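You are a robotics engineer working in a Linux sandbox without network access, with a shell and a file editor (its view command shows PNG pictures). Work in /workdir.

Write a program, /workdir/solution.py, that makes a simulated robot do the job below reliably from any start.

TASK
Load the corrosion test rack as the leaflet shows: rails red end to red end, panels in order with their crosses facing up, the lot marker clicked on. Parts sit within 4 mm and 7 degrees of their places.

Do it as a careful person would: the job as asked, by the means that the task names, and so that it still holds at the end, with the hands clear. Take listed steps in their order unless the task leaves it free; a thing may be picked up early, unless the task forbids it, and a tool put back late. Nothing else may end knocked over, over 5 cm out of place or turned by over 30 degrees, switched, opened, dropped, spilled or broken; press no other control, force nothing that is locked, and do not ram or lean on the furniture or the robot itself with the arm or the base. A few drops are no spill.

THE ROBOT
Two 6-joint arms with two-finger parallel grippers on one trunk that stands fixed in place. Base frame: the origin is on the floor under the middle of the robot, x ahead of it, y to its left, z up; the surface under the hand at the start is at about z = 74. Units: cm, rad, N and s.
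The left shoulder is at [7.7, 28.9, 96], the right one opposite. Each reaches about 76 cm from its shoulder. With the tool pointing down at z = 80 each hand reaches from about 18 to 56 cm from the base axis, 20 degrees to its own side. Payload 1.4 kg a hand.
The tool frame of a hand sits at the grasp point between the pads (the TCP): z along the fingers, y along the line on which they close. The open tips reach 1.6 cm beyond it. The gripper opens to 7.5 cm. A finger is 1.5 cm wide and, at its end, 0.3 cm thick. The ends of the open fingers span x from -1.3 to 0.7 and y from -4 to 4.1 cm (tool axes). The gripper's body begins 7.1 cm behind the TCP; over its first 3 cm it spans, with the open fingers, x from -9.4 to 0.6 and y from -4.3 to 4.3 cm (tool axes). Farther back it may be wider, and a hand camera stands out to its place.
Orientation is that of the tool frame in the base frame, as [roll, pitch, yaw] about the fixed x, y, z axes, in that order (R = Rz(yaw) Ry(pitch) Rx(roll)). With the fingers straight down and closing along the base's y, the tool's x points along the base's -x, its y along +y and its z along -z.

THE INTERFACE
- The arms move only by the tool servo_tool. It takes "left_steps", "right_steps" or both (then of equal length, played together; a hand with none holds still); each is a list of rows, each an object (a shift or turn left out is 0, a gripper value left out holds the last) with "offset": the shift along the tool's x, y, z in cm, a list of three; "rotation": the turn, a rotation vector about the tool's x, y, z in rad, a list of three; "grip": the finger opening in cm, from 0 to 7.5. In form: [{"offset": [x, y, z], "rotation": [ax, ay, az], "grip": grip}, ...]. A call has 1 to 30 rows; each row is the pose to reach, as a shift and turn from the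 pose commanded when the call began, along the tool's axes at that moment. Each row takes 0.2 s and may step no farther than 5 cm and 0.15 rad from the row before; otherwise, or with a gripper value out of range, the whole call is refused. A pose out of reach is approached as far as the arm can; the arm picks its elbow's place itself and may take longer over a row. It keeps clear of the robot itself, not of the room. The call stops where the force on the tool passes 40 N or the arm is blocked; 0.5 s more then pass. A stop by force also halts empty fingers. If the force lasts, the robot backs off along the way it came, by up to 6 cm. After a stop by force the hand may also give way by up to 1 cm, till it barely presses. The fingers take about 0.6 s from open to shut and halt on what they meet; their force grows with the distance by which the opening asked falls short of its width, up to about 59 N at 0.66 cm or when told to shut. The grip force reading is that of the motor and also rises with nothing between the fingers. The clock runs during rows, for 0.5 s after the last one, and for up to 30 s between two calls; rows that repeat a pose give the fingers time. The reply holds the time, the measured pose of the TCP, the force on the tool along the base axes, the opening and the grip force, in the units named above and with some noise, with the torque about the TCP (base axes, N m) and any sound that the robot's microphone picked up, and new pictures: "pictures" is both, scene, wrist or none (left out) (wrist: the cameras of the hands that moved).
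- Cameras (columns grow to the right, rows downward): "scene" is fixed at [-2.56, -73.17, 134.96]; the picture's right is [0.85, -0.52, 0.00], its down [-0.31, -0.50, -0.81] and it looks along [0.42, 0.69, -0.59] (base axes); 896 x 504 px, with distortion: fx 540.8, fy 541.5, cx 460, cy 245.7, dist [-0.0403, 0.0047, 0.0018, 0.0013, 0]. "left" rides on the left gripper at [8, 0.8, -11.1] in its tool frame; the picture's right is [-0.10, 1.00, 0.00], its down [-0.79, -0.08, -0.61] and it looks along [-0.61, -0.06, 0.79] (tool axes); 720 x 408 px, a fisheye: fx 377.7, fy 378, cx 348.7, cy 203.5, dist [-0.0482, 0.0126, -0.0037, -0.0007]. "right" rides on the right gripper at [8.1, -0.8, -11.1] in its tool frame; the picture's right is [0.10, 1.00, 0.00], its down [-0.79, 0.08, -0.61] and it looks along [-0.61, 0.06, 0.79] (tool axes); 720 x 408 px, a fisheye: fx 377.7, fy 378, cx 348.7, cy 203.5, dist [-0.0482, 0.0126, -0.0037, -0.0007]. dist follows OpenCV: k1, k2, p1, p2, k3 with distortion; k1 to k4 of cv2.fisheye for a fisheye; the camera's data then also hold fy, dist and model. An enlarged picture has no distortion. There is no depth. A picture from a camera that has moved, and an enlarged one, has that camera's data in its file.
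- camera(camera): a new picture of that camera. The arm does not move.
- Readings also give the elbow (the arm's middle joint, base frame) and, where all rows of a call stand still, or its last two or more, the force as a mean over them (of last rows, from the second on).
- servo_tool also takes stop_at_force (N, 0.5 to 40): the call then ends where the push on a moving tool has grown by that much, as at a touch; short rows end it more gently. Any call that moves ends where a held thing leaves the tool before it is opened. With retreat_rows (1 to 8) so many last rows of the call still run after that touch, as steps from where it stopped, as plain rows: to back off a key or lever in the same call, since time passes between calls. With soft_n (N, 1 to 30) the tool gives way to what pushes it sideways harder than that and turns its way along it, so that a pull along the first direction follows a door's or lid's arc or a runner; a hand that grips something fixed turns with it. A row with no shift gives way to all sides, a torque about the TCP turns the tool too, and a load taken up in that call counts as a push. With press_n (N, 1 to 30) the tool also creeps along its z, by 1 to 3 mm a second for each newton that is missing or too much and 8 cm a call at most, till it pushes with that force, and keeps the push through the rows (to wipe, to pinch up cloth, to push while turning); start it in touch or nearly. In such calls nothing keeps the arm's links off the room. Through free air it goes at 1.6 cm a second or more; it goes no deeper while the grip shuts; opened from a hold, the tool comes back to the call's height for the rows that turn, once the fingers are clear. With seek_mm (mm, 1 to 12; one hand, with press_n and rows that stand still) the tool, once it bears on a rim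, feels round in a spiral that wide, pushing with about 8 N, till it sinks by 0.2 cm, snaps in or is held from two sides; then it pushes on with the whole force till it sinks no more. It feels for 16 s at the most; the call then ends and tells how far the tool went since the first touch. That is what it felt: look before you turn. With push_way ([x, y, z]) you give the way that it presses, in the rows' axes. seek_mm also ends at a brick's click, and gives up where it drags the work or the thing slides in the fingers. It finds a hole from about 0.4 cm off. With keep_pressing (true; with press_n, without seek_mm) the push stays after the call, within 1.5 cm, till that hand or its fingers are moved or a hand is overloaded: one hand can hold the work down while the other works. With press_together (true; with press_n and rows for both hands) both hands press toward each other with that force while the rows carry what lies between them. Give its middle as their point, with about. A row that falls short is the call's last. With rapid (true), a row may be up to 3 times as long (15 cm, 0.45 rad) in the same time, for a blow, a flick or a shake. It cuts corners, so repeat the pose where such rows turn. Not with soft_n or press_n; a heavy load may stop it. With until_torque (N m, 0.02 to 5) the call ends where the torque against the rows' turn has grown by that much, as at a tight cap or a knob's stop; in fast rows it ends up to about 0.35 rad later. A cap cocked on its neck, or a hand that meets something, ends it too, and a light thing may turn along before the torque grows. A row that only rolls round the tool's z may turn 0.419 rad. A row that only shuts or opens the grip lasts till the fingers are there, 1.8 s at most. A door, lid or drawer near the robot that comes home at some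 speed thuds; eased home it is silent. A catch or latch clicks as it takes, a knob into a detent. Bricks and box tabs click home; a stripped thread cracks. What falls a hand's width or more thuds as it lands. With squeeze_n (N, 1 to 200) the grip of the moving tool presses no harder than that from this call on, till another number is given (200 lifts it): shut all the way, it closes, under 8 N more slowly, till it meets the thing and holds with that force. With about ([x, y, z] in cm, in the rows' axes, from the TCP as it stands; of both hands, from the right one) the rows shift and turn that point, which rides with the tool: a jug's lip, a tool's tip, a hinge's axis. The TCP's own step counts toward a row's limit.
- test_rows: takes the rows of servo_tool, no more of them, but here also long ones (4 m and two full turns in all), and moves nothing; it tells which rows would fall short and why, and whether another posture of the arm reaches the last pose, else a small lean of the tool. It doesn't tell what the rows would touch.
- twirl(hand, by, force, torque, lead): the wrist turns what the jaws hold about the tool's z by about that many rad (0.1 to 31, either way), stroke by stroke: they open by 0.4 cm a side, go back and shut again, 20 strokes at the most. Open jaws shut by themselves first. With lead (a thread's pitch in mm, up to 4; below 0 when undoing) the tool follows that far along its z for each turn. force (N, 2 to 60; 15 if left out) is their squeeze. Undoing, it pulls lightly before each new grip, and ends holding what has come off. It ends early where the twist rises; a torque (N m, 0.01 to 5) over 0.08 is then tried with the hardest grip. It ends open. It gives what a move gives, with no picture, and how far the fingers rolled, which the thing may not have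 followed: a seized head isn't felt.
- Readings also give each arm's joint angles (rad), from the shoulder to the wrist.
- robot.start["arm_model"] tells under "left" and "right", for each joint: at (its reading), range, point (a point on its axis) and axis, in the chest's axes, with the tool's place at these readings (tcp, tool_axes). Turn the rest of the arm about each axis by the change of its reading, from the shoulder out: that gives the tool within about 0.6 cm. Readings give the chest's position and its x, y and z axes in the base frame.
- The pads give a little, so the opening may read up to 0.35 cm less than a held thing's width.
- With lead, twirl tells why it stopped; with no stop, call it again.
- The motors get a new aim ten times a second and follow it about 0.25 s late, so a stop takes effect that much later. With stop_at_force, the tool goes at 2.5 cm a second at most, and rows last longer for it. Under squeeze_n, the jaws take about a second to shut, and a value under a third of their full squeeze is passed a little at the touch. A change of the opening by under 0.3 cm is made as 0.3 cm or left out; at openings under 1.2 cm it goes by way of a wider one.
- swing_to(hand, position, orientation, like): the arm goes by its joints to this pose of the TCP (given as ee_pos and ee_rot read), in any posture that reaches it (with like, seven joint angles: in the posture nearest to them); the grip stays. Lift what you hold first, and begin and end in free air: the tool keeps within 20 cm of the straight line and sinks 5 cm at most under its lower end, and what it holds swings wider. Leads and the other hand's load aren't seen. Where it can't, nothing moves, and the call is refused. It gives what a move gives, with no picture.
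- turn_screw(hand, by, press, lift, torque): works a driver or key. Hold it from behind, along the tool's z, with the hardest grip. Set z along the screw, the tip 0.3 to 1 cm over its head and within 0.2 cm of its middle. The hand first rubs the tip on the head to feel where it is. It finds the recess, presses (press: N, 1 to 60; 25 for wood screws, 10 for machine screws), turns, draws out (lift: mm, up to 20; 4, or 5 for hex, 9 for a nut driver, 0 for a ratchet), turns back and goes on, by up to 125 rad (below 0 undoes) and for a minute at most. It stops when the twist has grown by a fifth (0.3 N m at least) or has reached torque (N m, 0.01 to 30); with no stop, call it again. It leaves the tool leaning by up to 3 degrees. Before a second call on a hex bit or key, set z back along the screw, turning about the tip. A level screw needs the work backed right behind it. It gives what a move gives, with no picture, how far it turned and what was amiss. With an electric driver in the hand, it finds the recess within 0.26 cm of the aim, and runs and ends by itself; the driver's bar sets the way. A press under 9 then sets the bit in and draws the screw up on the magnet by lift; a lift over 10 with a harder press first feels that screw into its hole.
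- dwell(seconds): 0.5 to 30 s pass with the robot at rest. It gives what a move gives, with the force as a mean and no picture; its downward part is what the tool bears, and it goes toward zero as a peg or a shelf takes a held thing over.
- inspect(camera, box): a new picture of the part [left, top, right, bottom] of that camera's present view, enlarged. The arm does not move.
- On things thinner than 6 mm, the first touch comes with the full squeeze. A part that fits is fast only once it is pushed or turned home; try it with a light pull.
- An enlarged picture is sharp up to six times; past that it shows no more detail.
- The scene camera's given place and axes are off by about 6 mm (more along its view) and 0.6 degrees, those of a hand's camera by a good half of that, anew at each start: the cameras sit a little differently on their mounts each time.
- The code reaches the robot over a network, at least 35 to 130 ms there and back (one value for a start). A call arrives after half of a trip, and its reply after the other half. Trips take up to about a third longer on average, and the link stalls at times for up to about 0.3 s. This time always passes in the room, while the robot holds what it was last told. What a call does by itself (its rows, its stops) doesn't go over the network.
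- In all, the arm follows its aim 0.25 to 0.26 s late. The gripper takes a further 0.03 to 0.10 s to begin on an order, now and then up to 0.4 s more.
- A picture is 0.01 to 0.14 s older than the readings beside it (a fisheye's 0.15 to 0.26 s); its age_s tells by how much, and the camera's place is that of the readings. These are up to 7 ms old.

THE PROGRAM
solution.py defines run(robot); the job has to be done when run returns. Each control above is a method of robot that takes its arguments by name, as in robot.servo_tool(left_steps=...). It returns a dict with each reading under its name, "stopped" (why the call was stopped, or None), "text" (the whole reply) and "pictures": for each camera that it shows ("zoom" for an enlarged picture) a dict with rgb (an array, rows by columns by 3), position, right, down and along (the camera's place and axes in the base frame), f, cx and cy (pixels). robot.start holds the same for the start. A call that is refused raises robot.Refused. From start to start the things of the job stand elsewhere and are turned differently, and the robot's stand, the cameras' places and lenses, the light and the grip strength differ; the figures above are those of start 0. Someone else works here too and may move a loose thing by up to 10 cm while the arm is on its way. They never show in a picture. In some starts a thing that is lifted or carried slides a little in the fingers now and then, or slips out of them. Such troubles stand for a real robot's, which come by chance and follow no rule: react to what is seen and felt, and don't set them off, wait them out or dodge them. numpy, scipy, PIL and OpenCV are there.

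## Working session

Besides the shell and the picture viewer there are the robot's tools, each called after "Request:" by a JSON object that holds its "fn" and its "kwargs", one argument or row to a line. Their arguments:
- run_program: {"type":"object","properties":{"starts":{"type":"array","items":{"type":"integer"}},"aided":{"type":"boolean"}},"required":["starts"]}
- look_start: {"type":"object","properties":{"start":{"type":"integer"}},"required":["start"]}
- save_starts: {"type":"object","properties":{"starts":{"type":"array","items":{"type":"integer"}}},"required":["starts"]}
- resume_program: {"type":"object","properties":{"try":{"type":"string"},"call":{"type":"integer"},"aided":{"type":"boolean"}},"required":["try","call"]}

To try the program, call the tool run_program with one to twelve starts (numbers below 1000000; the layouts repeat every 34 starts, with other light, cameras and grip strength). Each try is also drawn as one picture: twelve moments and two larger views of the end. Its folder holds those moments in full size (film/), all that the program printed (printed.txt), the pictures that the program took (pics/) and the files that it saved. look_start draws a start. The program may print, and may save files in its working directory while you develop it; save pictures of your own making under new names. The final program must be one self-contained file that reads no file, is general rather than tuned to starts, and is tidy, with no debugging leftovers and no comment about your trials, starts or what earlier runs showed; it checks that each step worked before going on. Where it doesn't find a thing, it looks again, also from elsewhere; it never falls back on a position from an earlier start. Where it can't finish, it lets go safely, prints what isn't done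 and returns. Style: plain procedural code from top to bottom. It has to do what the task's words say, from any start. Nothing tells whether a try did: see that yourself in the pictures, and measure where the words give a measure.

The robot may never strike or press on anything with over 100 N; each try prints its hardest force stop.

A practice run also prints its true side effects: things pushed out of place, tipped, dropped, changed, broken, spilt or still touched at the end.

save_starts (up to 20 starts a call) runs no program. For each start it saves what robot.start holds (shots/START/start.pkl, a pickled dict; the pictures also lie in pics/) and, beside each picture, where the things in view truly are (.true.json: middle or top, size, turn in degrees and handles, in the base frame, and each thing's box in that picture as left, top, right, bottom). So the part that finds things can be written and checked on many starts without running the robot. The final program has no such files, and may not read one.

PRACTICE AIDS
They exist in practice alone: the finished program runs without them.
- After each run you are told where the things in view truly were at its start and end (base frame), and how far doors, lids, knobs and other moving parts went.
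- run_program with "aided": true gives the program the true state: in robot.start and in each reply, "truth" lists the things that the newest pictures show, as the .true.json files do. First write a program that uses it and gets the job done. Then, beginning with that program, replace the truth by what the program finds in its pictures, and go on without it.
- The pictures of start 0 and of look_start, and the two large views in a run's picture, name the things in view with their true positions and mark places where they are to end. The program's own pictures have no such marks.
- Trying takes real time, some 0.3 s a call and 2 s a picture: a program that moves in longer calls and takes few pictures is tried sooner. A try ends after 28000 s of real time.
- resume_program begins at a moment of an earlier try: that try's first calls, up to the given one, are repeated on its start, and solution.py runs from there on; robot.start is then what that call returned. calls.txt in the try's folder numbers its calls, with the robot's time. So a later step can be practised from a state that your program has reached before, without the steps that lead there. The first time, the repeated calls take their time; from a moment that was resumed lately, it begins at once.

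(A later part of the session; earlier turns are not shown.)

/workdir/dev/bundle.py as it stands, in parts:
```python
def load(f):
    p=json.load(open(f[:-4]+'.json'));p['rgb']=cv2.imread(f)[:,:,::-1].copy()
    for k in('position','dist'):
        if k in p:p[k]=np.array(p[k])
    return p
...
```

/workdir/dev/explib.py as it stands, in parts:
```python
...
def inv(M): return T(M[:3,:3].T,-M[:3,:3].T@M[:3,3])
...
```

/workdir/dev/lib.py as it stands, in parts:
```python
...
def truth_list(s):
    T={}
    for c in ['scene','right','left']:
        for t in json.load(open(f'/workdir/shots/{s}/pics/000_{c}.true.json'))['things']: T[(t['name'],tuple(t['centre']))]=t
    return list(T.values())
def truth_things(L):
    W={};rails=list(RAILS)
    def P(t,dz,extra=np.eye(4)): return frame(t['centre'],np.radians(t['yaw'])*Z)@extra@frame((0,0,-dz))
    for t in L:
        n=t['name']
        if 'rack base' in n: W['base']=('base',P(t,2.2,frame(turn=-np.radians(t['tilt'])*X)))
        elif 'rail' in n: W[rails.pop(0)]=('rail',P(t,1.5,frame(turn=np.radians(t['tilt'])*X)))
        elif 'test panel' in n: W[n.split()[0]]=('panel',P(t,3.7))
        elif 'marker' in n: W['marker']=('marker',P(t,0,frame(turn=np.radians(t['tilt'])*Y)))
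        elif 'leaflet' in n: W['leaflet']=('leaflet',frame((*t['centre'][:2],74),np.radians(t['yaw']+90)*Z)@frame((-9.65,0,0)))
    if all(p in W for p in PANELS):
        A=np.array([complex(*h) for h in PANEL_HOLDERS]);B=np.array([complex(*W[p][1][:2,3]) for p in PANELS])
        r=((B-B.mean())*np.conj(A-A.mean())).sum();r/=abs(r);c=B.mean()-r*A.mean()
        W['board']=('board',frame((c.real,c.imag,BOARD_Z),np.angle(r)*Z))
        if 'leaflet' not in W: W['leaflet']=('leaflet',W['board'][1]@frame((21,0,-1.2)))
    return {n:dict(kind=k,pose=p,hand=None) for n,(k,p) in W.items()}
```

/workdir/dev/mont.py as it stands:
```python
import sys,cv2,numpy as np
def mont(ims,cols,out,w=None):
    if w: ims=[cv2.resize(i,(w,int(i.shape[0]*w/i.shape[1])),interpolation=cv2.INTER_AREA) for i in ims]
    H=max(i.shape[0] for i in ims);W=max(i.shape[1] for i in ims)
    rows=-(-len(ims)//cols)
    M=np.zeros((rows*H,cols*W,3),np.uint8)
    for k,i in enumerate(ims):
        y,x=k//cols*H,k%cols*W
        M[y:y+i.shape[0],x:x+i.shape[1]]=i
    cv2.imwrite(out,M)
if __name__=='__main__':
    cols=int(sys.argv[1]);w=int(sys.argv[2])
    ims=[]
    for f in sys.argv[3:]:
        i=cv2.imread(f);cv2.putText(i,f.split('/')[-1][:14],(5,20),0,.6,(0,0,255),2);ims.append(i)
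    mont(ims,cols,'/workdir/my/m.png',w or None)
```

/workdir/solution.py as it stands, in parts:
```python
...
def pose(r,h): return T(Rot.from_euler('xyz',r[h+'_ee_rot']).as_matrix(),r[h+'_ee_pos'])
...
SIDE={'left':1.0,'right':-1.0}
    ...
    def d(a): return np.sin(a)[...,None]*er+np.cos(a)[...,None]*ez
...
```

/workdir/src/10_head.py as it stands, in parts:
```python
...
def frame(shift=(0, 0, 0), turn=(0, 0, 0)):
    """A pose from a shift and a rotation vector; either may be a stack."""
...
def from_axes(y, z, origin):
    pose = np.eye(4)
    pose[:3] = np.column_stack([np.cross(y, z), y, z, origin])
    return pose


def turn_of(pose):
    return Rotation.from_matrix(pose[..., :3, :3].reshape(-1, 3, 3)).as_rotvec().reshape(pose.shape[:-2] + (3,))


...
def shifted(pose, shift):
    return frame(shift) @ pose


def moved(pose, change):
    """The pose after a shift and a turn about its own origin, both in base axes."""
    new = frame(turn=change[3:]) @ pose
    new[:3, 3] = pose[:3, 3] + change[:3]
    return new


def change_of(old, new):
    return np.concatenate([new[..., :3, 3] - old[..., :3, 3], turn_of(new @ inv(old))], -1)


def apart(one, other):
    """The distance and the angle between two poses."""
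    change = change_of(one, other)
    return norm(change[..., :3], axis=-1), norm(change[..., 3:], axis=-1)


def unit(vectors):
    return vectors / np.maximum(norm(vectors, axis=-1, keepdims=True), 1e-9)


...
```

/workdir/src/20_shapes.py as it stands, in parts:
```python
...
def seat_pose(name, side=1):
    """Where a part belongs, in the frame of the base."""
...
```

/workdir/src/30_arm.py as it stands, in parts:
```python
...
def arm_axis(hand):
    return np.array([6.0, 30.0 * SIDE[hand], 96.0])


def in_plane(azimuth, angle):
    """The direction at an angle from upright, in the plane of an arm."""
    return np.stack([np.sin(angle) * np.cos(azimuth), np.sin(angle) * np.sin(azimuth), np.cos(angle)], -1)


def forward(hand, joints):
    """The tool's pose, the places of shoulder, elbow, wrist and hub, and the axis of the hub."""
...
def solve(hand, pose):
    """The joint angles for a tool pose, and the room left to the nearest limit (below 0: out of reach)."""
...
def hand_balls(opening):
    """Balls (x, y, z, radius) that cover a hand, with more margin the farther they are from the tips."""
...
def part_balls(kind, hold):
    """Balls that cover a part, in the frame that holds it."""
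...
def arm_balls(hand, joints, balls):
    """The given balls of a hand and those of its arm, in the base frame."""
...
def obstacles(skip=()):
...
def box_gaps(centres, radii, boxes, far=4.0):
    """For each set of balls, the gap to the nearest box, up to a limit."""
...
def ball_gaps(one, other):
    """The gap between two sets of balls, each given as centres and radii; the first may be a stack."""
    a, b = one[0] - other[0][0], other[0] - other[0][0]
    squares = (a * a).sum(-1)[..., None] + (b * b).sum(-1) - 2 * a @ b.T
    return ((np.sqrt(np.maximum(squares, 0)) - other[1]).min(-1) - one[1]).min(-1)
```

View /workdir/my/m.png

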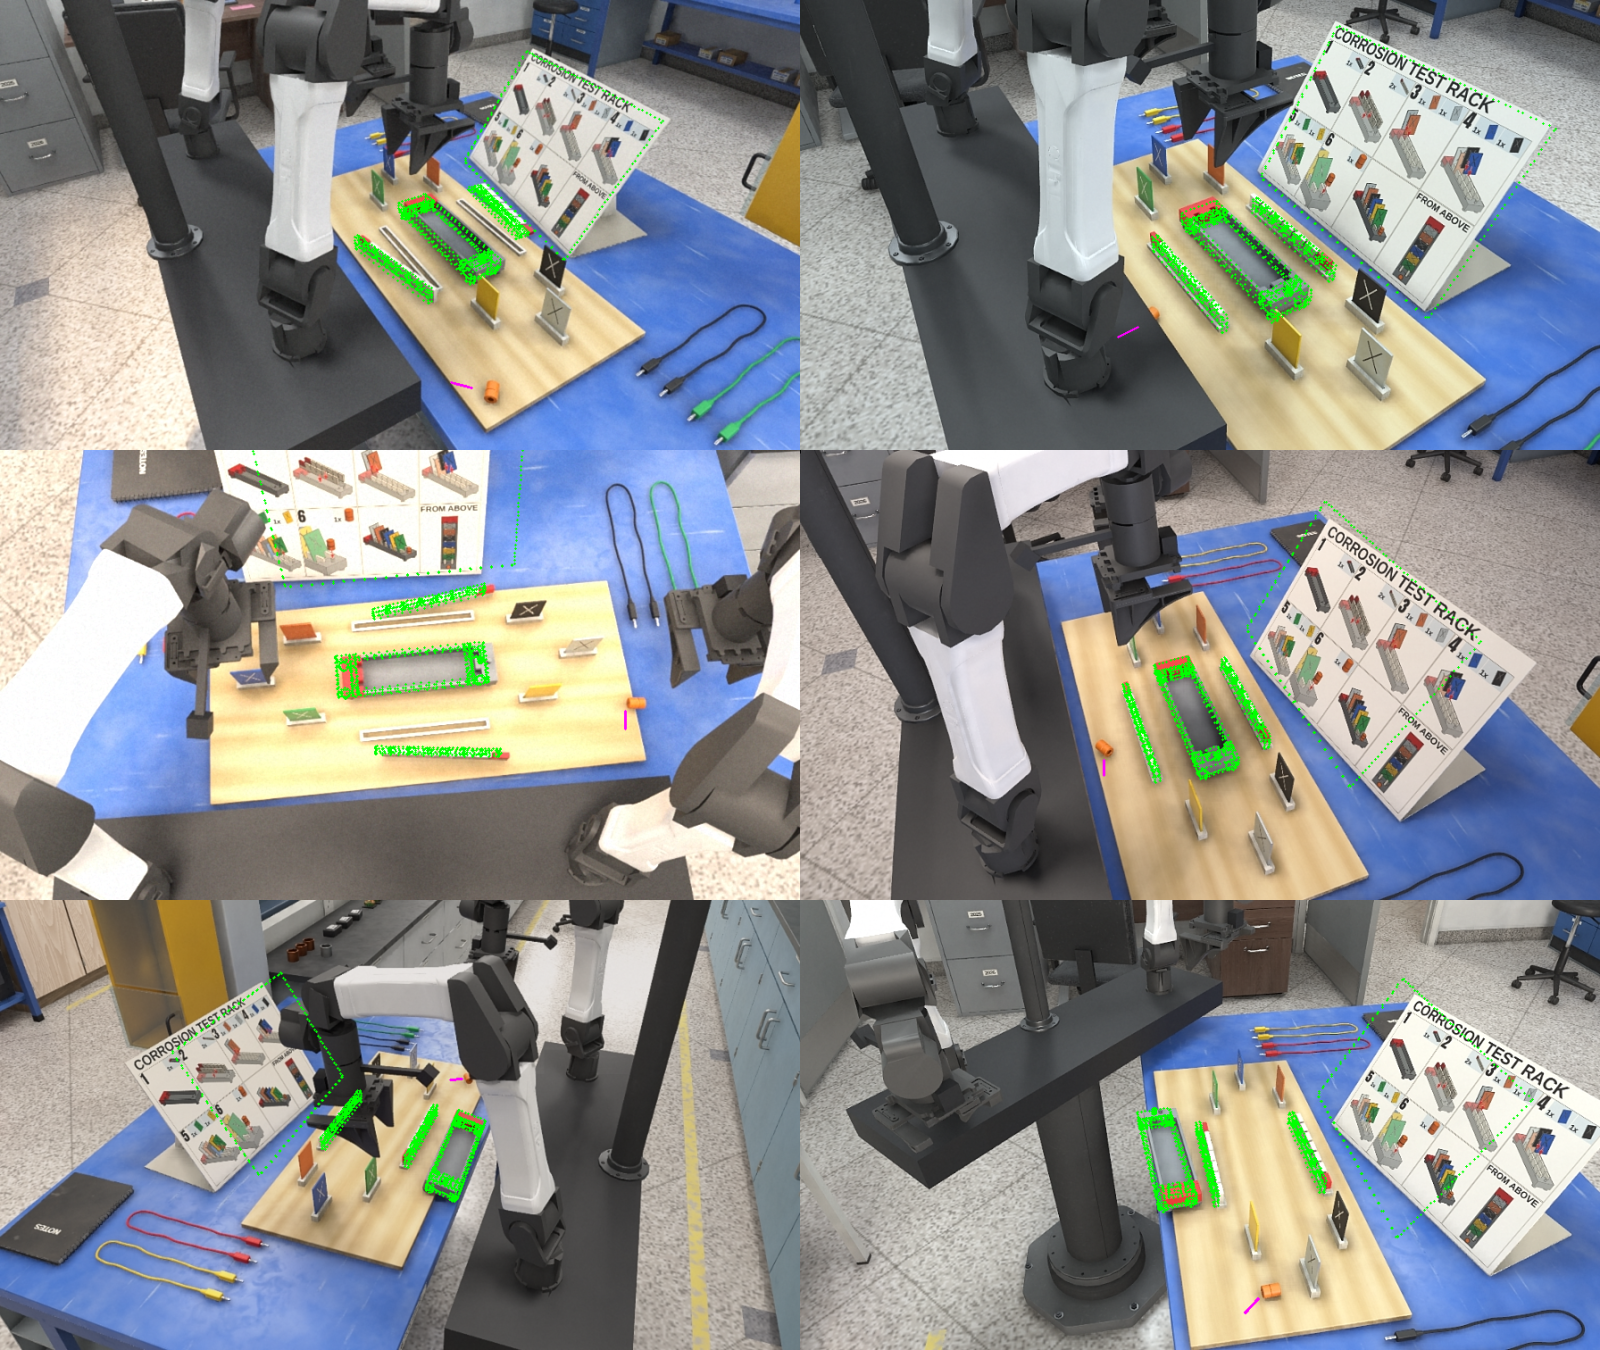

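```bash
cd /workdir; sed -i "s/P(t,0,frame(turn=np.radians(t\['tilt'\])\*Y))/P(t,0,frame(turn=-np.radians(t['tilt'])*X)@frame(turn=Z*np.pi\/2))/" dev/lib.py
cat > dev/t3.py <<'E'
exec(open('/workdir/dev/lib.py').read())
def fam(kind):
    G=[]
    def add(bite,closing,down,side,tilts,width,tag,depth=0.75):
        for t in tilts:
            a=np.cos(np.radians(t))*down+np.sin(np.radians(t))*side
            for s in(1,-1):G.append((from_axes(s*closing,a,np.array(bite)-(1.46-depth)*a),width,(tag,tuple(np.round(bite,1).tolist()),t,s)))
    if kind=='rail':
        for x in -8.47+2.897*np.arange(7): add((x,0,1.95),Y,-Z,X,range(-45,46,15),.8,'face')
    if kind=='panel':
        for y in(-1.3,0,1.3): add((0,y,6.4),X,-Z,Y,range(-60,61,15),.3,'face')
        add((0,0,6.4),Y,-Z,X,range(-30,31,15),5,'edge')
    if kind=='marker':
        for d in(.35,.65):add((0,0,0.2),Y,-Z,X,range(-80,81,8),1.8,'d%.2f'%d,d)
    return np.array([g[0] for g in G]),np.array([g[1] for g in G]),[g[2] for g in G]
def ok(h,tools,width,way,skip,extra,lean=False):
    path=np.stack([shifted(tools,way*d) for d in(0,2.5,5)],1);q,room=solve(h,path);room=room.min(1);gap=np.full(len(tools),-9.)
    for w in set(width):
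        i=np.nonzero((width==w)&(room>0.04))[0]
        if len(i):gap[i]=box_gaps(*arm_balls(h,q[i],hand_balls(min(7.5,w+extra))),obstacles(skip)).min(1)
    return (room>.04)&(gap>0.03)
for s in range(34):
    W=truth_things(truth_list(s));THINGS.clear();THINGS.update(W);B=W['base']['pose'];out=[]
    for name,side in((RAILS[0],1),(RAILS[1],-1))+tuple((p,0) for p in PANELS)+(('marker',0),):
        k=W[name]['kind'];G,width,tags=fam(k);P=W[name]['pose']
        if k=='rail':side=np.sign((inv(B)@W[RAILS[0]]['pose'])[1,3]-(inv(B)@W[RAILS[1]]['pose'])[1,3])*side
        goals=[B@seat_pose(name,side)@frame(turn=Z*a) for a in(np.arange(24)*np.pi/12 if k=='marker' else [0])];txt='';pk={};pl={}
        for h in HANDS:
            pk[h]=ok(h,P@G,width,Z,[name],1.4);pl[h]=np.any([ok(h,g@G,width,g[:3,2],[name],.5) for g in goals],0)
            both=pk[h]&pl[h]
            if both.any():
                i=min(np.nonzero(both)[0],key=lambda i:abs(tags[i][2]-(0 if k!='marker' else 45*np.sign(tags[i][2])))+(tags[i][0]=='edge')*100);txt+=f'{h[0].upper()}{tags[i][0][0]}{tags[i][2]}'
        if not txt:txt='**'+''.join(h[0] for h in HANDS if pk[h].any())+'>'+''.join(h[0] for h in HANDS if pl[h].any())
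        out.append(txt.ljust(10));W[name]['pose']=goals[0]
    print(str(s).ljust(2),*out)
E
time python3 dev/t3.py
```

```text
0  Lf15Rf0    **>lr      Rf15       Lf0Rf30    Rf15       Lf15       Rf0        Lf15Re0    Rd56      
1  Lf15Rf0    **r>lr     Rf45       Le30Rf60   Rf30       Lf15       Rf15       Lf30Re-30  Rd48      
2  Lf30Rf0    Rf0        Rf15       Le30Rf30   Rf0        Lf30Re-30  Rf0        Lf45Re0    **>r      
3  Rf0        **>lr      Rf0        Lf-45      **r>lr     Le-30Rf-60 Rf0        Le-30Rf-15 **r>lr    
4  Lf15Rf0    Rf0        Rf0        Le15Rf15   Rf0        Lf15Re-15  Rf0        Lf30Re0    Rd48      
5  Rf0        Rf0        Rf30       Lf0Rf45    Rf15       Lf0        Rf15       Lf15Re-15  Rd56      
6  Lf15Rf0    Rf0        Rf30       Le30Rf60   Rf15       Lf15       Rf15       Lf30Re-15  **r>r     
7  Lf30Rf0    Rf0        Rf0        Le15Rf15   Rf0        Lf30Re-15  Rf0        Lf60Re0    Rd56      
8  Lf45Rf0    Rf0        Rf30       Le30Rf45   Rf15       Lf30Re-30  Rf15       Lf45Re0    Rd48      
9  Lf15Rf0    Rf0        Rf15       Lf0Rf30    Rf15       Lf15       Rf0        Lf30Re0    Rd48      
10 Lf15Rf0    Rf0        Rf15       Lf0Rf30    Rf15       Lf15Re-30  Rf0        Lf30Re0    Rd48      
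11 Lf15Rf0    Rf0        Rf0        Lf-15Rf15  Rf0        Lf0Re-30   Rf0        Lf0Re0     **r>lr    
12 Lf0Rf0     Rf0        Rf15       Lf-15Rf15  Rf0        Lf0Re-30   Rf0        Lf15Re0    **>lr     
13 Rf0        Rf0        Rf15       Le15Rf15   Rf15       Lf15Re-15  Rf0        Lf30Re0    **>lr     
14 Lf15Rf0    Rf0        Rf30       Le30Rf45   Rf15       Lf15       Rf15       Lf30Re-15  Rd48      
15 Rf0        **>r       Rf15       Rf45       Rf15       Lf45Re-30  Rf0        Re0        Rd48      
16 Lf30Rf0    Rf0        Rf30       Le30Rf45   Rf15       Lf30       Rf15       Lf45Re-15  Rd48      
17 Rf0        Rf0        Rf15       Lf0Rf30    Rf15       Lf0        Rf0        Lf0Re0     Rd48      
18 **l>lr     Lf0        **l>r      **l>r      Le-30      **l>lr     **l>lr     Le-15      **>lr     
19 Lf45Rf0    Rf0        Rf15       Rf30       Rf15       Lf60Re-15  Rf0        Re0        **r>r     
20 Rf0        **>lr      Rf0        Lf-45      **r>lr     Le-30      Rf0        Le-15Rf-30 **r>lr    
21 Lf45Rf0    **>r       Rf30       **>lr      **r>lr     Lf30       Rf15       Lf45Re-30  Rd48      
22 Lf0Rf0     Lf30Rf0    Rf45       Lf0Rf60    Lf60Rf30   Lf0        Rf15       Lf0Re-30   **>lr     
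23 Rf0        Rf15       Rf0        **lr>lr    Rf0        Lf-15      Rf0        Lf0Rf-15   Rd48      
24 Rf0        **l>lr     **>r       **l>r      **>r       Re-30      Rf-60      Rf-15      **>lr     
25 Lf15Rf0    Rf0        Rf30       Le30Rf45   Rf15       Lf15       Rf15       Lf30Re-15  Rd48      
26 Lf0Rf0     Rf0        Rf30       Lf0Rf30    Rf15       Lf0        Rf0        Lf0Re0     **>lr     
27 Rf0        Rf0        Rf0        Re30       Rf0        Rf-30      Rf0        Rf0        Rd48      
28 Rf0        Rf0        Rf15       Rf45       Rf15       Lf30Re-30  Rf0        Lf60Re0    Rd48      
29 Lf0Rf0     **>lr      Rf30       Lf0Rf45    Rf15       Lf0        Rf15       Lf15Re-15  **>lr     
30 Rf0        **>r       Rf-15      **l>r      Re-15      Rf-60      Rf0        Rf-30      Ld48      
31 Lf0Rf0     Rf0        Rf30       Lf0Rf45    Lf60Rf15   Lf0        Rf15       Lf0Re-15   **>lr     
32 Lf45Rf0    Rf0        Rf15       Rf30       Rf15       Lf45Re-30  Rf0        Re0        Rd48      
33 Lf15Rf0    **>lr      Rf30       Le30Rf45   Rf15       Lf15       Rf15       Lf30Re-15  Rd48      
real	0m15.272s
user	0m15.312s
sys	0m0.116s
```

```bash
cd /workdir; cat > src/40_motion.py <<'E'


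# ---------------------------------------------------------------- moving the arms
# The readings are some millimetres and degrees off the true pose. Every picture from a hand tells
# that error at one pose, and a linear model (joint offsets, sag, a skewed tool) carries it to others.

FIX_WEIGHTS = np.array([10, 10, 10, 250, 250, 250])


class Stuck(Exception):
    """A step that cannot be done as planned."""


def note(reply):
    for hand, arm in ARMS.items():
        if hand + '_ee_pos' in reply:
            arm['read'] = frame(reply[hand + '_ee_pos'], Rotation.from_euler('xyz', reply[hand + '_ee_rot']).as_rotvec())
            arm['opening'], arm['force'] = reply[hand + '_opening'], np.array(reply[hand + '_wrist_force'])
    carry_along()
    return reply


def error_terms(hand, read):
    tools, (_, elbow, wrist, hub, _) = forward(hand, solve(hand, read)[0] + 1e-4 * np.eye(7, 6, -1))
    by_joint = change_of(tools[0], tools[1:]).T / 1e-4
    height = 0.5 * elbow[:, 2] + wrist[:, 2] + 0.7 * (hub[:, 2] + 8 * tools[:, 2, 2])
    sag = (by_joint * (height[1:] - height[0]) / 1e-4)[:, 1:5] / [60, 40, 8, 6]
    in_tool = np.kron(np.diag([0.1, 0.03]), read[:3, :3])
    return np.hstack([0.03 * by_joint, 0.02 * sag, in_tool, np.diag([0.7, 0.7, 0.3, 0.002, 0.002, 0.01])])


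def reading_error(hand, read):
    arm = ARMS[hand]
    distance, angle = apart(arm['fix'], read)
    return error_terms(hand, read) @ arm['model'] + arm['rest'] * np.exp(-(distance / 15) ** 2 - (angle / 0.6) ** 2)


def reading_doubt(hand):
    """The covariance of the error that is still left in the hand's pose."""
    terms = error_terms(hand, ARMS[hand]['read'])
    return terms @ inv(ARMS[hand]['normal']) @ terms.T + np.diag(1.5 / FIX_WEIGHTS) ** 2


def learn_error(hand, true):
    arm = ARMS[hand]
    terms, error = error_terms(hand, arm['read']), change_of(arm['read'], true)
    distance, angle = apart(arm['fix'], arm['read'])
    weights = (FIX_WEIGHTS * (0.3 if distance < 3 and angle < 0.1 else 1.0)) ** 2
    arm['normal'] += terms.T * weights @ terms
    arm['sum'] += terms.T * weights @ error
    arm['model'] = np.linalg.solve(arm['normal'], arm['sum'])
    arm['fix'], arm['rest'] = arm['read'], error - terms @ arm['model']
    carry_along()


def tool_pose(hand):
    return moved(ARMS[hand]['read'], reading_error(hand, ARMS[hand]['read']))


def reading_for(hand, true):
    read = true
    for _ in range(3):
        read = moved(true, -reading_error(hand, read))
    return read


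def carry_along():
    for thing in THINGS.values():
        if thing['hand']:
            thing['pose'] = tool_pose(thing['hand']) @ thing['hold']


def load_of(hand):
    return next((name for name, thing in THINGS.items() if thing['hand'] == hand), None)


def follow(hand, path, rest=1, **options):
    """Plays a list of poses, given as readings, in as many calls as it takes."""
    for first in range(0, len(path), 20):
        steps = inv(ARMS[hand]['read']) @ np.array(path[first:first + 20])
        if first:
            steps = inv(path[first - 1]) @ np.array(path[first:first + 20])
        rows = [dict(offset=step[:3, 3].tolist(), rotation=turn_of(step).tolist()) for step in steps]
        reply = note(STATE['robot'].servo_tool(**{hand + '_steps': rows + rows[-1:] * rest}, **options))
        log('servo', hand, len(rows), reply['stopped'], reply.get('sound'), 'F', ARMS[hand]['force'], 'op', ARMS[hand]['opening'], 'lag', (ARMS[hand]['read'] - path[min(first + 19, len(path) - 1)])[:3, 3], reply=reply)  #DBG
        if reply['stopped']:
            break
    return reply


def line(start, goal, step=1.5):
    change = change_of(start, goal)
    count = int(max(1, np.ceil(norm(change[:3]) / step), np.ceil(norm(change[3:]) / 0.08)))
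    return [moved(start, change * (k + 1) / count) for k in range(count)]


def move_line(hand, goal, step=1.5, **options):
    return follow(hand, line(ARMS[hand]['read'], reading_for(hand, goal), step), **options)


def set_grip(hand, opening, rows=2, **options):
    steps = [dict(grip=float(np.clip(opening, 0, 7.5)))] * rows
    reply = note(STATE['robot'].servo_tool(**{hand + '_steps': steps}, **options))
    log('grip', hand, opening, reply['stopped'], reply.get('sound'), 'op', ARMS[hand]['opening'], 'F', ARMS[hand]['force'], reply[hand + '_gripper_force'], reply=reply)  #DBG
    return reply


def carried_balls(hand):
    name, balls = load_of(hand), hand_balls(ARMS[hand]['opening'])
    return np.vstack([balls, part_balls(THINGS[name]['kind'], THINGS[name]['hold'])]) if name else balls


def free_space(hand, joints):
    """The gap between an arm, with its load, and all else, for a stack of joint angles."""
    other = OTHER[hand]
    own = arm_balls(hand, joints, carried_balls(hand))
    others = arm_balls(other, solve(other, tool_pose(other))[0], carried_balls(other))
    gaps = box_gaps(*own, obstacles())
    near = (norm(own[0] - others[0][0], axis=-1).min(-1) < 30) | (ball_gaps(own, (others[0][-9:], others[1][-9:])) < 5)
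    if near.any():
        gaps[near] = np.minimum(gaps[near], ball_gaps((own[0][near], own[1]), others))
    hub = forward(hand, joints)[1][3] - arm_axis(hand)
    return np.minimum(gaps, (hub * in_plane(-SIDE[hand] * joints[..., 0], 0 * joints[..., 0] + np.pi / 2)).sum(-1) - 10)


def route(hand, start, goal):
    """Joint angles to pass through on a clear way from start to goal, or None."""
    ends = np.array([start, goal])
    end_gaps, end_places = free_space(hand, ends), forward(hand, ends)[0][:, :3, 3]
    share = np.linspace(0, 1, 12, endpoint=False)[:, None]
    for noise in (0, 0.15, 0.3, 0.3, 0.5, 0.5, 0.7):
        count = 50 if noise else 1
        vias = start + (goal - start) * np.sort(RANDOM.uniform(0, 1, (count, 2, 1)), 1)
        vias += noise * (RANDOM.normal(size=(count, 1, 6)) + 0.4 * RANDOM.normal(size=(count, 2, 6))) * [0.5, 1, 1, 1, 0.7, 0.7]
        vias = np.clip(vias - noise * np.array([0, 0.7, 0, 0, 0, 0]), LOWEST + [0.1, 0.1, 0.4, 0.1, 0.3, 0.1], HIGHEST - 0.1)
        if not noise:
            vias = start + (goal - start) * np.array([[[1 / 3], [2 / 3]]])
        corners = np.concatenate([np.tile(start, (count, 1, 1)), vias, np.tile(goal, (count, 1, 1))], 1)
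        joints = (corners[:, :-1, None] + np.diff(corners, axis=1)[:, :, None] * share).reshape(count, -1, 6)
        places = forward(hand, joints)[0][..., :3, 3]
        needed = np.minimum((end_gaps - 0.2 + 0.12 * norm(places[:, :, None] - end_places, axis=-1)).min(-1), 2.5)
        clear = (free_space(hand, joints) >= needed).all(1)
        if clear.any():
            best = corners[clear][norm(np.diff(corners[clear], axis=1), axis=-1).sum(1).argmin()]
            return best if noise else ends
    return None


def travel(hand, goal):
    """Takes the tool to a pose through free air."""
    start, (end, room) = solve(hand, tool_pose(hand))[0], solve(hand, goal)
    corners = route(hand, start, end) if room > -0.02 else None
    if corners is None:
        raise Stuck('no clear way for the %s hand' % hand)
    ends = np.array([solve(hand, ARMS[hand]['read'])[0], solve(hand, reading_for(hand, goal))[0]])
    corners = corners + np.linspace(ends[0] - start, ends[1] - end, len(corners))
    corners[1:] = np.clip(corners[1:], LOWEST + [0.02, 0.02, 0.3, 0.02, 0.02, 0.02], HIGHEST - 0.02)
    path = []
    for here, there in zip(corners, corners[1:]):
        count = 2
        while True:
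            poses = forward(hand, np.linspace(here, there, count))[0]
            distances, angles = apart(poses[:-1], poses[1:])
            if distances.max() < 3.2 and angles.max() < 0.12:
                break
            count += 1
        path += list(poses[1:]) + [poses[-1]]
    reply = follow(hand, path)
    if apart(ARMS[hand]['read'], path[-1])[0] > 2.5:
        raise Stuck('the %s hand stopped on its way: %s' % (hand, reply['stopped']))
E
cat > dev/dbg.py <<'E'
import pickle as _pk, time as _tm
np.set_printoptions(precision=2, suppress=True, linewidth=200)
_LOG = {}
def log(*a, reply=None):
    if 'f' not in _LOG: _LOG['f'] = open('log.txt', 'a'); _LOG['n'] = 0
    if reply is not None:
        _LOG['t'] = reply.get('time', _LOG.get('t', 0))
        _LOG['text'] = reply.get('text')
    print('%6.1f' % _LOG.get('t', 0), *[round(float(x), 2) if isinstance(x, (float, np.floating)) else x for x in a], file=_LOG['f'], flush=True)
E
cat > build.py <<'E'
import glob,sys,re
mode=sys.argv[1] if len(sys.argv)>1 else 'dbg'
src=''.join(open(f).read() for f in sorted(glob.glob('/workdir/src/*.py')))
if mode=='final': src=''.join(l for l in src.splitlines(True) if '#DBG' not in l)
else: src+='\n'+open('/workdir/dev/dbg.py').read()+''.join('\n'+open(f).read() for f in sys.argv[2:])
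compile(src,'solution.py','exec')
open('/workdir/solution.py','w').write(src);print(len(src.splitlines()),'lines')
E
cat > dev/x1.py <<'E'
def init(robot):
    STATE['robot']=robot
    for h in HANDS: ARMS[h]=dict(normal=np.eye(22),sum=np.zeros(22),model=np.zeros(22),fix=np.eye(4),rest=np.zeros(6))
    note(robot.start)
def run(robot):
    init(robot);h='right'
    down=lambda p,yaw,tilt=0: frame(p,tilt*X)@frame(turn=yaw*Z)@np.diag([-1.,1,-1,1])
    travel('left',down((20,55,98),1.0))
    for G in (down((44,-12,90),0,-0.35),down((46,-16,90),1.57)):
      for mode in('direct','back','wiggle'):
        out=[]
        for trial in range(3):
            goal=shifted(G,RANDOM.uniform(-1,1,3));travel(h,shifted(goal,RANDOM.uniform(-3,3,3)+5*Z));e=[]
            az=unit((goal[:3,3]-arm_axis(h))*[1,1,0]);back=0.8*Z+0.7*np.cross(Z,az)
            for it in range(4):
                R=ARMS[h]['read']
                if mode=='direct':follow(h,line(R,goal))
                elif mode=='back':
                    B=shifted(goal,back);follow(h,line(R,B)+[B]+line(B,goal,.6))
                else:
                    w=np.array([0.5*az,-.5*az,.5*np.cross(Z,az),-.5*np.cross(Z,az)])
                    q=solve(h,goal)[0];follow(h,line(R,goal)+[forward(h,q+a*np.array([.012,.012,-.012,.03,.03,.03]))[0] for a in(1,1,-.6,-.6,.3,.3,0)])
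                c=change_of(goal,ARMS[h]['read']);e.append('%.2f/%.1f'%(norm(c[:3]),np.degrees(norm(c[3:]))))
            # drift over a 2.5 cm descent
            R=ARMS[h]['read'];g=R@frame(2.5*Z);follow(h,line(R,g,.6));d=inv(g)@ARMS[h]['read']
            log('RES',mode,e,'descent',d[:3,3],np.degrees(turn_of(d)))
    set_grip(h,0)
    b=[t for t in robot.start['truth']['things'] if 'zinc' in t['name']][0]['centre'] if isinstance(robot.start['truth'],dict) else [t for t in robot.start['truth'] if 'zinc' in t['name']][0]['centre']
    travel(h,down((b[0]-10,b[1]-2,86),0));move_line(h,down((b[0]-10,b[1]-2,78.2),0))
    for k in range(12):
        r=follow(h,[shifted(ARMS[h]['read'],-0.3*Z)],rest=2);log('RES push',k,ARMS[h]['read'][:3,3],ARMS[h]['force'],r['stopped'])
        if r['stopped']:break
    log('RES',r['text']);log('RES',list(r.keys()))
    move_line(h,shifted(ARMS[h]['read'],6*Z));move_line(h,down((b[0]-10,b[1]-2,78.5),0))
    for f in(3,8):
        r=follow(h,line(ARMS[h]['read'],shifted(ARMS[h]['read'],-3*Z),.3),stop_at_force=f);log('RES stop',f,ARMS[h]['read'][:3,3],ARMS[h]['force'],r['stopped'])
        move_line(h,shifted(ARMS[h]['read'],2*Z))
    move_line(h,shifted(ARMS[h]['read'],6*Z))
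E
python3 build.py dbg dev/x1.py
```

```text
564 lines
```

Request:
{"fn": "run_program", "kwargs": {
  "starts": [14,25],
  "aided": true
}}

```text
start 14: the program crashed; ended at 5 s after 1 calls; force stops 0; side effects: none; picture: runs/007_start14/film.png
truly, at the start (base frame, cm): panel rack base middle [46.5, -14.0, 77.4], turned -90.0 degrees; slotted rail middle [37.0, -14.0, 76.7], turned -90.0 degrees; slotted rail middle [56.0, -14.0, 76.7], turned 90.0 degrees; zinc plated test panel middle [47.5, -41.0, 78.9], turned 180.0 degrees; copper plated test panel middle [54.5, 5.0, 78.9], turned 0.0 degrees; black oxide test panel middle [54.5, -33.0, 78.9], turned 180.0 degrees; blue painted test panel middle [47.5, 13.0, 78.9], turned 180.0 degrees; yellow painted test panel middle [40.5, -33.0, 78.9], turned 0.0 degrees; green painted test panel middle [40.5, 5.0, 78.9], turned 180.0 degrees; lot marker middle [37.8, -44.7, 76.1], turned -10.0 degrees; corrosion test kit board middle [44.5, -14.0, 75.3], turned -90.0 degrees; red banana plug middle [55.2, 24.5, 74.6], turned -90.0 degrees; red banana plug middle [55.2, 28.5, 74.6], turned -90.0 degrees
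truly, at the end (base frame, cm): panel rack base middle [46.5, -14.0, 77.4], turned -90.0 degrees; slotted rail middle [37.0, -14.0, 76.7], turned -90.0 degrees; slotted rail middle [56.0, -14.0, 76.7], turned 90.0 degrees; zinc plated test panel middle [47.5, -41.0, 78.9], turned 180.0 degrees; copper plated test panel middle [54.5, 5.0, 78.9], turned 0.0 degrees; black oxide test panel middle [54.5, -33.0, 78.9], turned 180.0 degrees; blue painted test panel middle [47.5, 13.0, 78.9], turned 180.0 degrees; yellow painted test panel middle [40.5, -33.0, 78.9], turned 0.0 degrees; green painted test panel middle [40.5, 5.0, 78.9], turned 180.0 degrees; lot marker middle [37.8, -44.7, 76.1], turned -10.0 degrees; corrosion test kit board middle [44.5, -14.0, 75.3], turned -90.0 degrees
Traceback (most recent call last):
  File "solution.py", line 539, in run
    goal=shifted(G,RANDOM.uniform(-1,1,3));travel(h,shifted(goal,RANDOM.uniform(-3,3,3)+5*Z));e=[]
                                           ~~~~~~^^^^^^^^^^^^^^^^^^^^^^^^^^^^^^^^^^^^^^^^^^^^
  File "solution.py", line 499, in travel
    raise Stuck('no clear way for the %s hand' % hand)
<run_path>.Stuck: no clear way for the right hand

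start 25: the program crashed; ended at 4 s after 1 calls; force stops 0; side effects: none; picture: runs/007_start25/film.png
truly, at the start (base frame, cm): panel rack base middle [46.5, -14.0, 77.4], turned -90.0 degrees; slotted rail middle [37.0, -14.0, 76.7], turned -90.0 degrees; slotted rail middle [56.0, -14.0, 76.7], turned 90.0 degrees; zinc plated test panel middle [47.5, -41.0, 78.9], turned 180.0 degrees; copper plated test panel middle [54.5, 5.0, 78.9], turned 0.0 degrees; black oxide test panel middle [54.5, -33.0, 78.9], turned 180.0 degrees; blue painted test panel middle [47.5, 13.0, 78.9], turned 180.0 degrees; yellow painted test panel middle [40.5, -33.0, 78.9], turned 0.0 degrees; green painted test panel middle [40.5, 5.0, 78.9], turned 180.0 degrees; lot marker middle [41.9, -39.4, 76.1], turned 18.0 degrees; corrosion test kit board middle [44.5, -14.0, 75.3], turned -90.0 degrees; red banana plug middle [55.2, 24.5, 74.6], turned -90.0 degrees; red banana plug middle [55.2, 28.5, 74.6], turned -90.0 degrees; yellow banana plug middle [55.2, 33.0, 74.6], turned -90.0 degrees; yellow banana plug middle [55.2, 37.0, 74.6], turned -90.0 degrees
truly, at the end (base frame, cm): panel rack base middle [46.5, -14.0, 77.4], turned -90.0 degrees; slotted rail middle [37.0, -14.0, 76.7], turned -90.0 degrees; slotted rail middle [56.0, -14.0, 76.7], turned 90.0 degrees; zinc plated test panel middle [47.5, -41.0, 78.9], turned 180.0 degrees; copper plated test panel middle [54.5, 5.0, 78.9], turned 0.0 degrees; black oxide test panel middle [54.5, -33.0, 78.9], turned 180.0 degrees; blue painted test panel middle [47.5, 13.0, 78.9], turned 180.0 degrees; yellow painted test panel middle [40.5, -33.0, 78.9], turned 0.0 degrees; green painted test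 panel middle [40.5, 5.0, 78.9], turned 180.0 degrees; lot marker middle [41.9, -39.4, 76.1], turned 18.0 degrees; corrosion test kit board middle [44.5, -14.0, 75.3], turned -90.0 degrees
Traceback (most recent call last):
  File "solution.py", line 539, in run
    goal=shifted(G,RANDOM.uniform(-1,1,3));travel(h,shifted(goal,RANDOM.uniform(-3,3,3)+5*Z));e=[]
                                           ~~~~~~^^^^^^^^^^^^^^^^^^^^^^^^^^^^^^^^^^^^^^^^^^^^
  File "solution.py", line 499, in travel
    raise Stuck('no clear way for the %s hand' % hand)
<run_path>.Stuck: no clear way for the right hand
```

```bash
cd /workdir; sed -i 's/down((44,-12,90),0,-0.35),down((46,-16,90),1.57)/down((44,-16,85),0,-0.35),down((46,-16,85),1.57)/; s/RANDOM.uniform(-3,3,3)+5\*Z/RANDOM.uniform(-2,2,3)+3*Z/' dev/x1.py; python3 build.py dbg dev/x1.py
cat > dev/mock0.py <<'E'
import pickle,sys,os
os.chdir('/workdir/my');exec(open('/workdir/solution.py').read())
class R:
    start=pickle.load(open('/workdir/shots/14/start.pkl','rb'));start['truth']=[dict(name='zinc',centre=[47.5,-41,79])]
    def servo_tool(s,**k):
        r=dict(stopped=None,text='')
        for h in HANDS:
            if h+'_steps' in k:
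                row=k[h+'_steps'][-1];P=ARMS[h]['read']@frame(row.get('offset',(0,0,0)),row.get('rotation',(0,0,0)));assert solve(h,P)[1]>0
                r.update({h+'_ee_pos':P[:3,3],h+'_ee_rot':Rotation.from_matrix(P[:3,:3]).as_euler('xyz'),h+'_opening':row.get('grip',ARMS[h]['opening']),h+'_wrist_force':[0,0,0],h+'_gripper_force':0})
        return r
run(R());print('ok')
E
python3 dev/mock0.py
```

```text
564 linesTraceback (most recent call last):
  File "/workdir/dev/mock0.py", line 12, in <module>
    run(R());print('ok')
    ~~~^^^^^
  File "<string>", line 539, in run
  File "<string>", line 499, in travel
Stuck: no clear way for the right hand
```

```bash
cd /workdir; cat > dev/t4.py <<'E'
exec(open('/workdir/dev/lib.py').read())
down=lambda p,yaw,tilt=0: frame(p,tilt*X)@frame(turn=yaw*Z)@np.diag([-1.,1,-1,1])
for G in(down((44,-16,88),0,-0.35),down((44,-16,85),0,-0.35),down((44,-16,85),0,0),down((46,-16,88),1.57)):print(solve('right',G))
st=pickle.load(open('/workdir/shots/14/start.pkl','rb'));print(st['right_ee_pos'],st['left_ee_pos'])
for h in HANDS: ARMS[h]=dict(normal=np.eye(22),sum=np.zeros(22),model=np.zeros(22),fix=np.eye(4),rest=np.zeros(6))
note(st)
for h in HANDS:
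    q=solve(h,ARMS[h]['read']);print(q,free_space(h,q[0][None]))
q1=solve('right',down((44,-16,88),0,-0.35))[0]
print(free_space('right',np.linspace(q[0],q1,10)))
E
python3 dev/t4.py
```

```text
(array([0.44, 0.9 , 0.97, 1.43, 1.89, 0.46]), np.float64(0.10898510869484523))
(array([0.44, 0.92, 1.05, 1.32, 1.89, 0.46]), np.float64(0.21386940398761922))
(array([0.32, 0.76, 1.3 , 1.09, 1.57, 0.32]), np.float64(0.44897962530620084))
(array([ 0.43,  0.71,  1.27,  1.17,  1.57, -1.14]), np.float64(0.36552599016484755))
[30.58, -13.33, 101.0] [26.44, 6.85, 98.13]
(array([0.75, 0.25, 1.53, 1.35, 1.57, 0.75]), np.float64(0.1837147753526449)) [4.]
(array([0.52, 0.25, 1.43, 1.47, 1.57, 0.52]), np.float64(0.06999156675066498)) [4.]
[4. 4. 4. 4. 4. 4. 4. 4. 4. 4.]
```

```bash
cd /workdir; rm -f my/log.txt; cat >> dev/mock0.py <<'E'
E
sed -i 's/^run(R());print(.ok.)/try:run(R());print("ok")\nexcept Stuck:\n    import traceback;tb=sys.exc_info()[2]\n    while tb.tb_next:tb=tb.tb_next\n    L=tb.tb_frame.f_locals;print(L["start"],L["end"],L["room"],L["goal"])/' dev/mock0.py; python3 dev/mock0.py; tail -3 my/log.txt
```

```text
[0.42 0.89 1.24 1.16 1.89 0.45] [0.47 1.06 0.68 1.57 1.88 0.49] -0.032496989913963104 [[ -1.     0.     0.    45.33]
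 [  0.     0.94  -0.34 -13.64]
 [  0.    -0.34  -0.94  87.84]
 [  0.     0.     0.     1.  ]]
   0.0 servo right 4 None None F [0 0 0] op 7.5 lag [ 0.  0. -0.]
   0.0 servo right 5 None None F [0 0 0] op 7.5 lag [ 0.  0. -0.]
   0.0 RES back ['0.00/0.0', '0.00/0.0', '0.00/0.0', '0.00/0.0'] descent [0. 0. 0.] [ 0. -0.  0.]
```

```bash
cd /workdir; sed -i 's/down((44,-16,85),0,-0.35)/down((40,-18,85),0,-0.35)/' dev/x1.py; python3 build.py dbg dev/x1.py; python3 dev/mock0.py
```

```text
564 lines
ok
```

Request:
{"fn": "run_program", "kwargs": {
  "starts": [14,25],
  "aided": true
}}

```text
start 14: the program ran to its end; ended at 222 s after 131 calls; force stops 0; side effects: none; picture: runs/008_start14/film.png
truly, at the start (base frame, cm): panel rack base middle [46.5, -14.0, 77.4], turned -90.0 degrees; slotted rail middle [37.0, -14.0, 76.7], turned -90.0 degrees; slotted rail middle [56.0, -14.0, 76.7], turned 90.0 degrees; zinc plated test panel middle [47.5, -41.0, 78.9], turned 180.0 degrees; copper plated test panel middle [54.5, 5.0, 78.9], turned 0.0 degrees; black oxide test panel middle [54.5, -33.0, 78.9], turned 180.0 degrees; blue painted test panel middle [47.5, 13.0, 78.9], turned 180.0 degrees; yellow painted test panel middle [40.5, -33.0, 78.9], turned 0.0 degrees; green painted test panel middle [40.5, 5.0, 78.9], turned 180.0 degrees; lot marker middle [37.8, -44.7, 76.1], turned -10.0 degrees; corrosion test kit board middle [44.5, -14.0, 75.3], turned -90.0 degrees; red banana plug middle [55.2, 24.5, 74.6], turned -90.0 degrees; red banana plug middle [55.2, 28.5, 74.6], turned -90.0 degrees
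truly, at the end (base frame, cm): panel rack base middle [46.5, -14.0, 77.4], turned -90.0 degrees; slotted rail middle [37.0, -14.0, 76.7], turned -90.0 degrees; slotted rail middle [56.0, -14.0, 76.7], turned 90.0 degrees; zinc plated test panel middle [47.5, -41.0, 78.9], turned 180.0 degrees; copper plated test panel middle [54.5, 5.0, 78.9], turned 0.0 degrees; black oxide test panel middle [54.5, -33.0, 78.9], turned 180.0 degrees; blue painted test panel middle [47.5, 13.0, 78.9], turned 180.0 degrees; yellow painted test panel middle [40.5, -33.0, 78.9], turned 0.0 degrees; green painted test panel middle [40.5, 5.0, 78.9], turned 180.0 degrees; lot marker middle [37.9, -44.7, 76.1], turned 45.0 degrees; black banana plug middle [55.2, -52.5, 74.6], turned -90.0 degrees; black banana plug middle [55.2, -56.5, 74.6], turned -90.0 degrees; green banana plug middle [55.2, -61.0, 74.6], turned -90.0 degrees; green banana plug middle [55.2, -65.0, 74.6], turned -90.0 degrees; corrosion test kit board middle [44.5, -14.0, 75.3], turned -90.0 degrees; black test lead middle [70.6, -54.5, 74.3]

start 25: the program ran to its end; ended at 223 s after 131 calls; force stops 0; side effects: none; picture: runs/008_start25/film.png
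truly, at the start (base frame, cm): panel rack base middle [46.5, -14.0, 77.4], turned -90.0 degrees; slotted rail middle [37.0, -14.0, 76.7], turned -90.0 degrees; slotted rail middle [56.0, -14.0, 76.7], turned 90.0 degrees; zinc plated test panel middle [47.5, -41.0, 78.9], turned 180.0 degrees; copper plated test panel middle [54.5, 5.0, 78.9], turned 0.0 degrees; black oxide test panel middle [54.5, -33.0, 78.9], turned 180.0 degrees; blue painted test panel middle [47.5, 13.0, 78.9], turned 180.0 degrees; yellow painted test panel middle [40.5, -33.0, 78.9], turned 0.0 degrees; green painted test panel middle [40.5, 5.0, 78.9], turned 180.0 degrees; lot marker middle [41.9, -39.4, 76.1], turned 18.0 degrees; corrosion test kit board middle [44.5, -14.0, 75.3], turned -90.0 degrees; red banana plug middle [55.2, 24.5, 74.6], turned -90.0 degrees; red banana plug middle [55.2, 28.5, 74.6], turned -90.0 degrees; yellow banana plug middle [55.2, 33.0, 74.6], turned -90.0 degrees; yellow banana plug middle [55.2, 37.0, 74.6], turned -90.0 degrees
truly, at the end (base frame, cm): panel rack base middle [46.5, -14.0, 77.4], turned -90.0 degrees; slotted rail middle [37.0, -14.0, 76.7], turned -90.0 degrees; slotted rail middle [56.0, -14.0, 76.7], turned 90.0 degrees; zinc plated test panel middle [47.5, -41.0, 78.9], turned 180.0 degrees; copper plated test panel middle [54.5, 5.0, 78.9], turned 0.0 degrees; black oxide test panel middle [54.5, -33.0, 78.9], turned 180.0 degrees; blue painted test panel middle [47.5, 13.0, 78.9], turned 180.0 degrees; yellow painted test panel middle [40.5, -33.0, 78.9], turned 0.0 degrees; green painted test panel middle [40.5, 5.0, 78.9], turned 180.0 degrees; lot marker middle [42.1, -39.5, 76.1], turned -34.0 degrees; black banana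 plug middle [55.2, -52.5, 74.6], turned -90.0 degrees; black banana plug middle [55.2, -56.5, 74.6], turned -90.0 degrees; green banana plug middle [55.2, -61.0, 74.6], turned -90.0 degrees; green banana plug middle [55.2, -65.0, 74.6], turned -90.0 degrees; corrosion test kit board middle [44.5, -14.0, 75.3], turned -90.0 degrees; black test lead middle [70.6, -54.5, 74.3]
```

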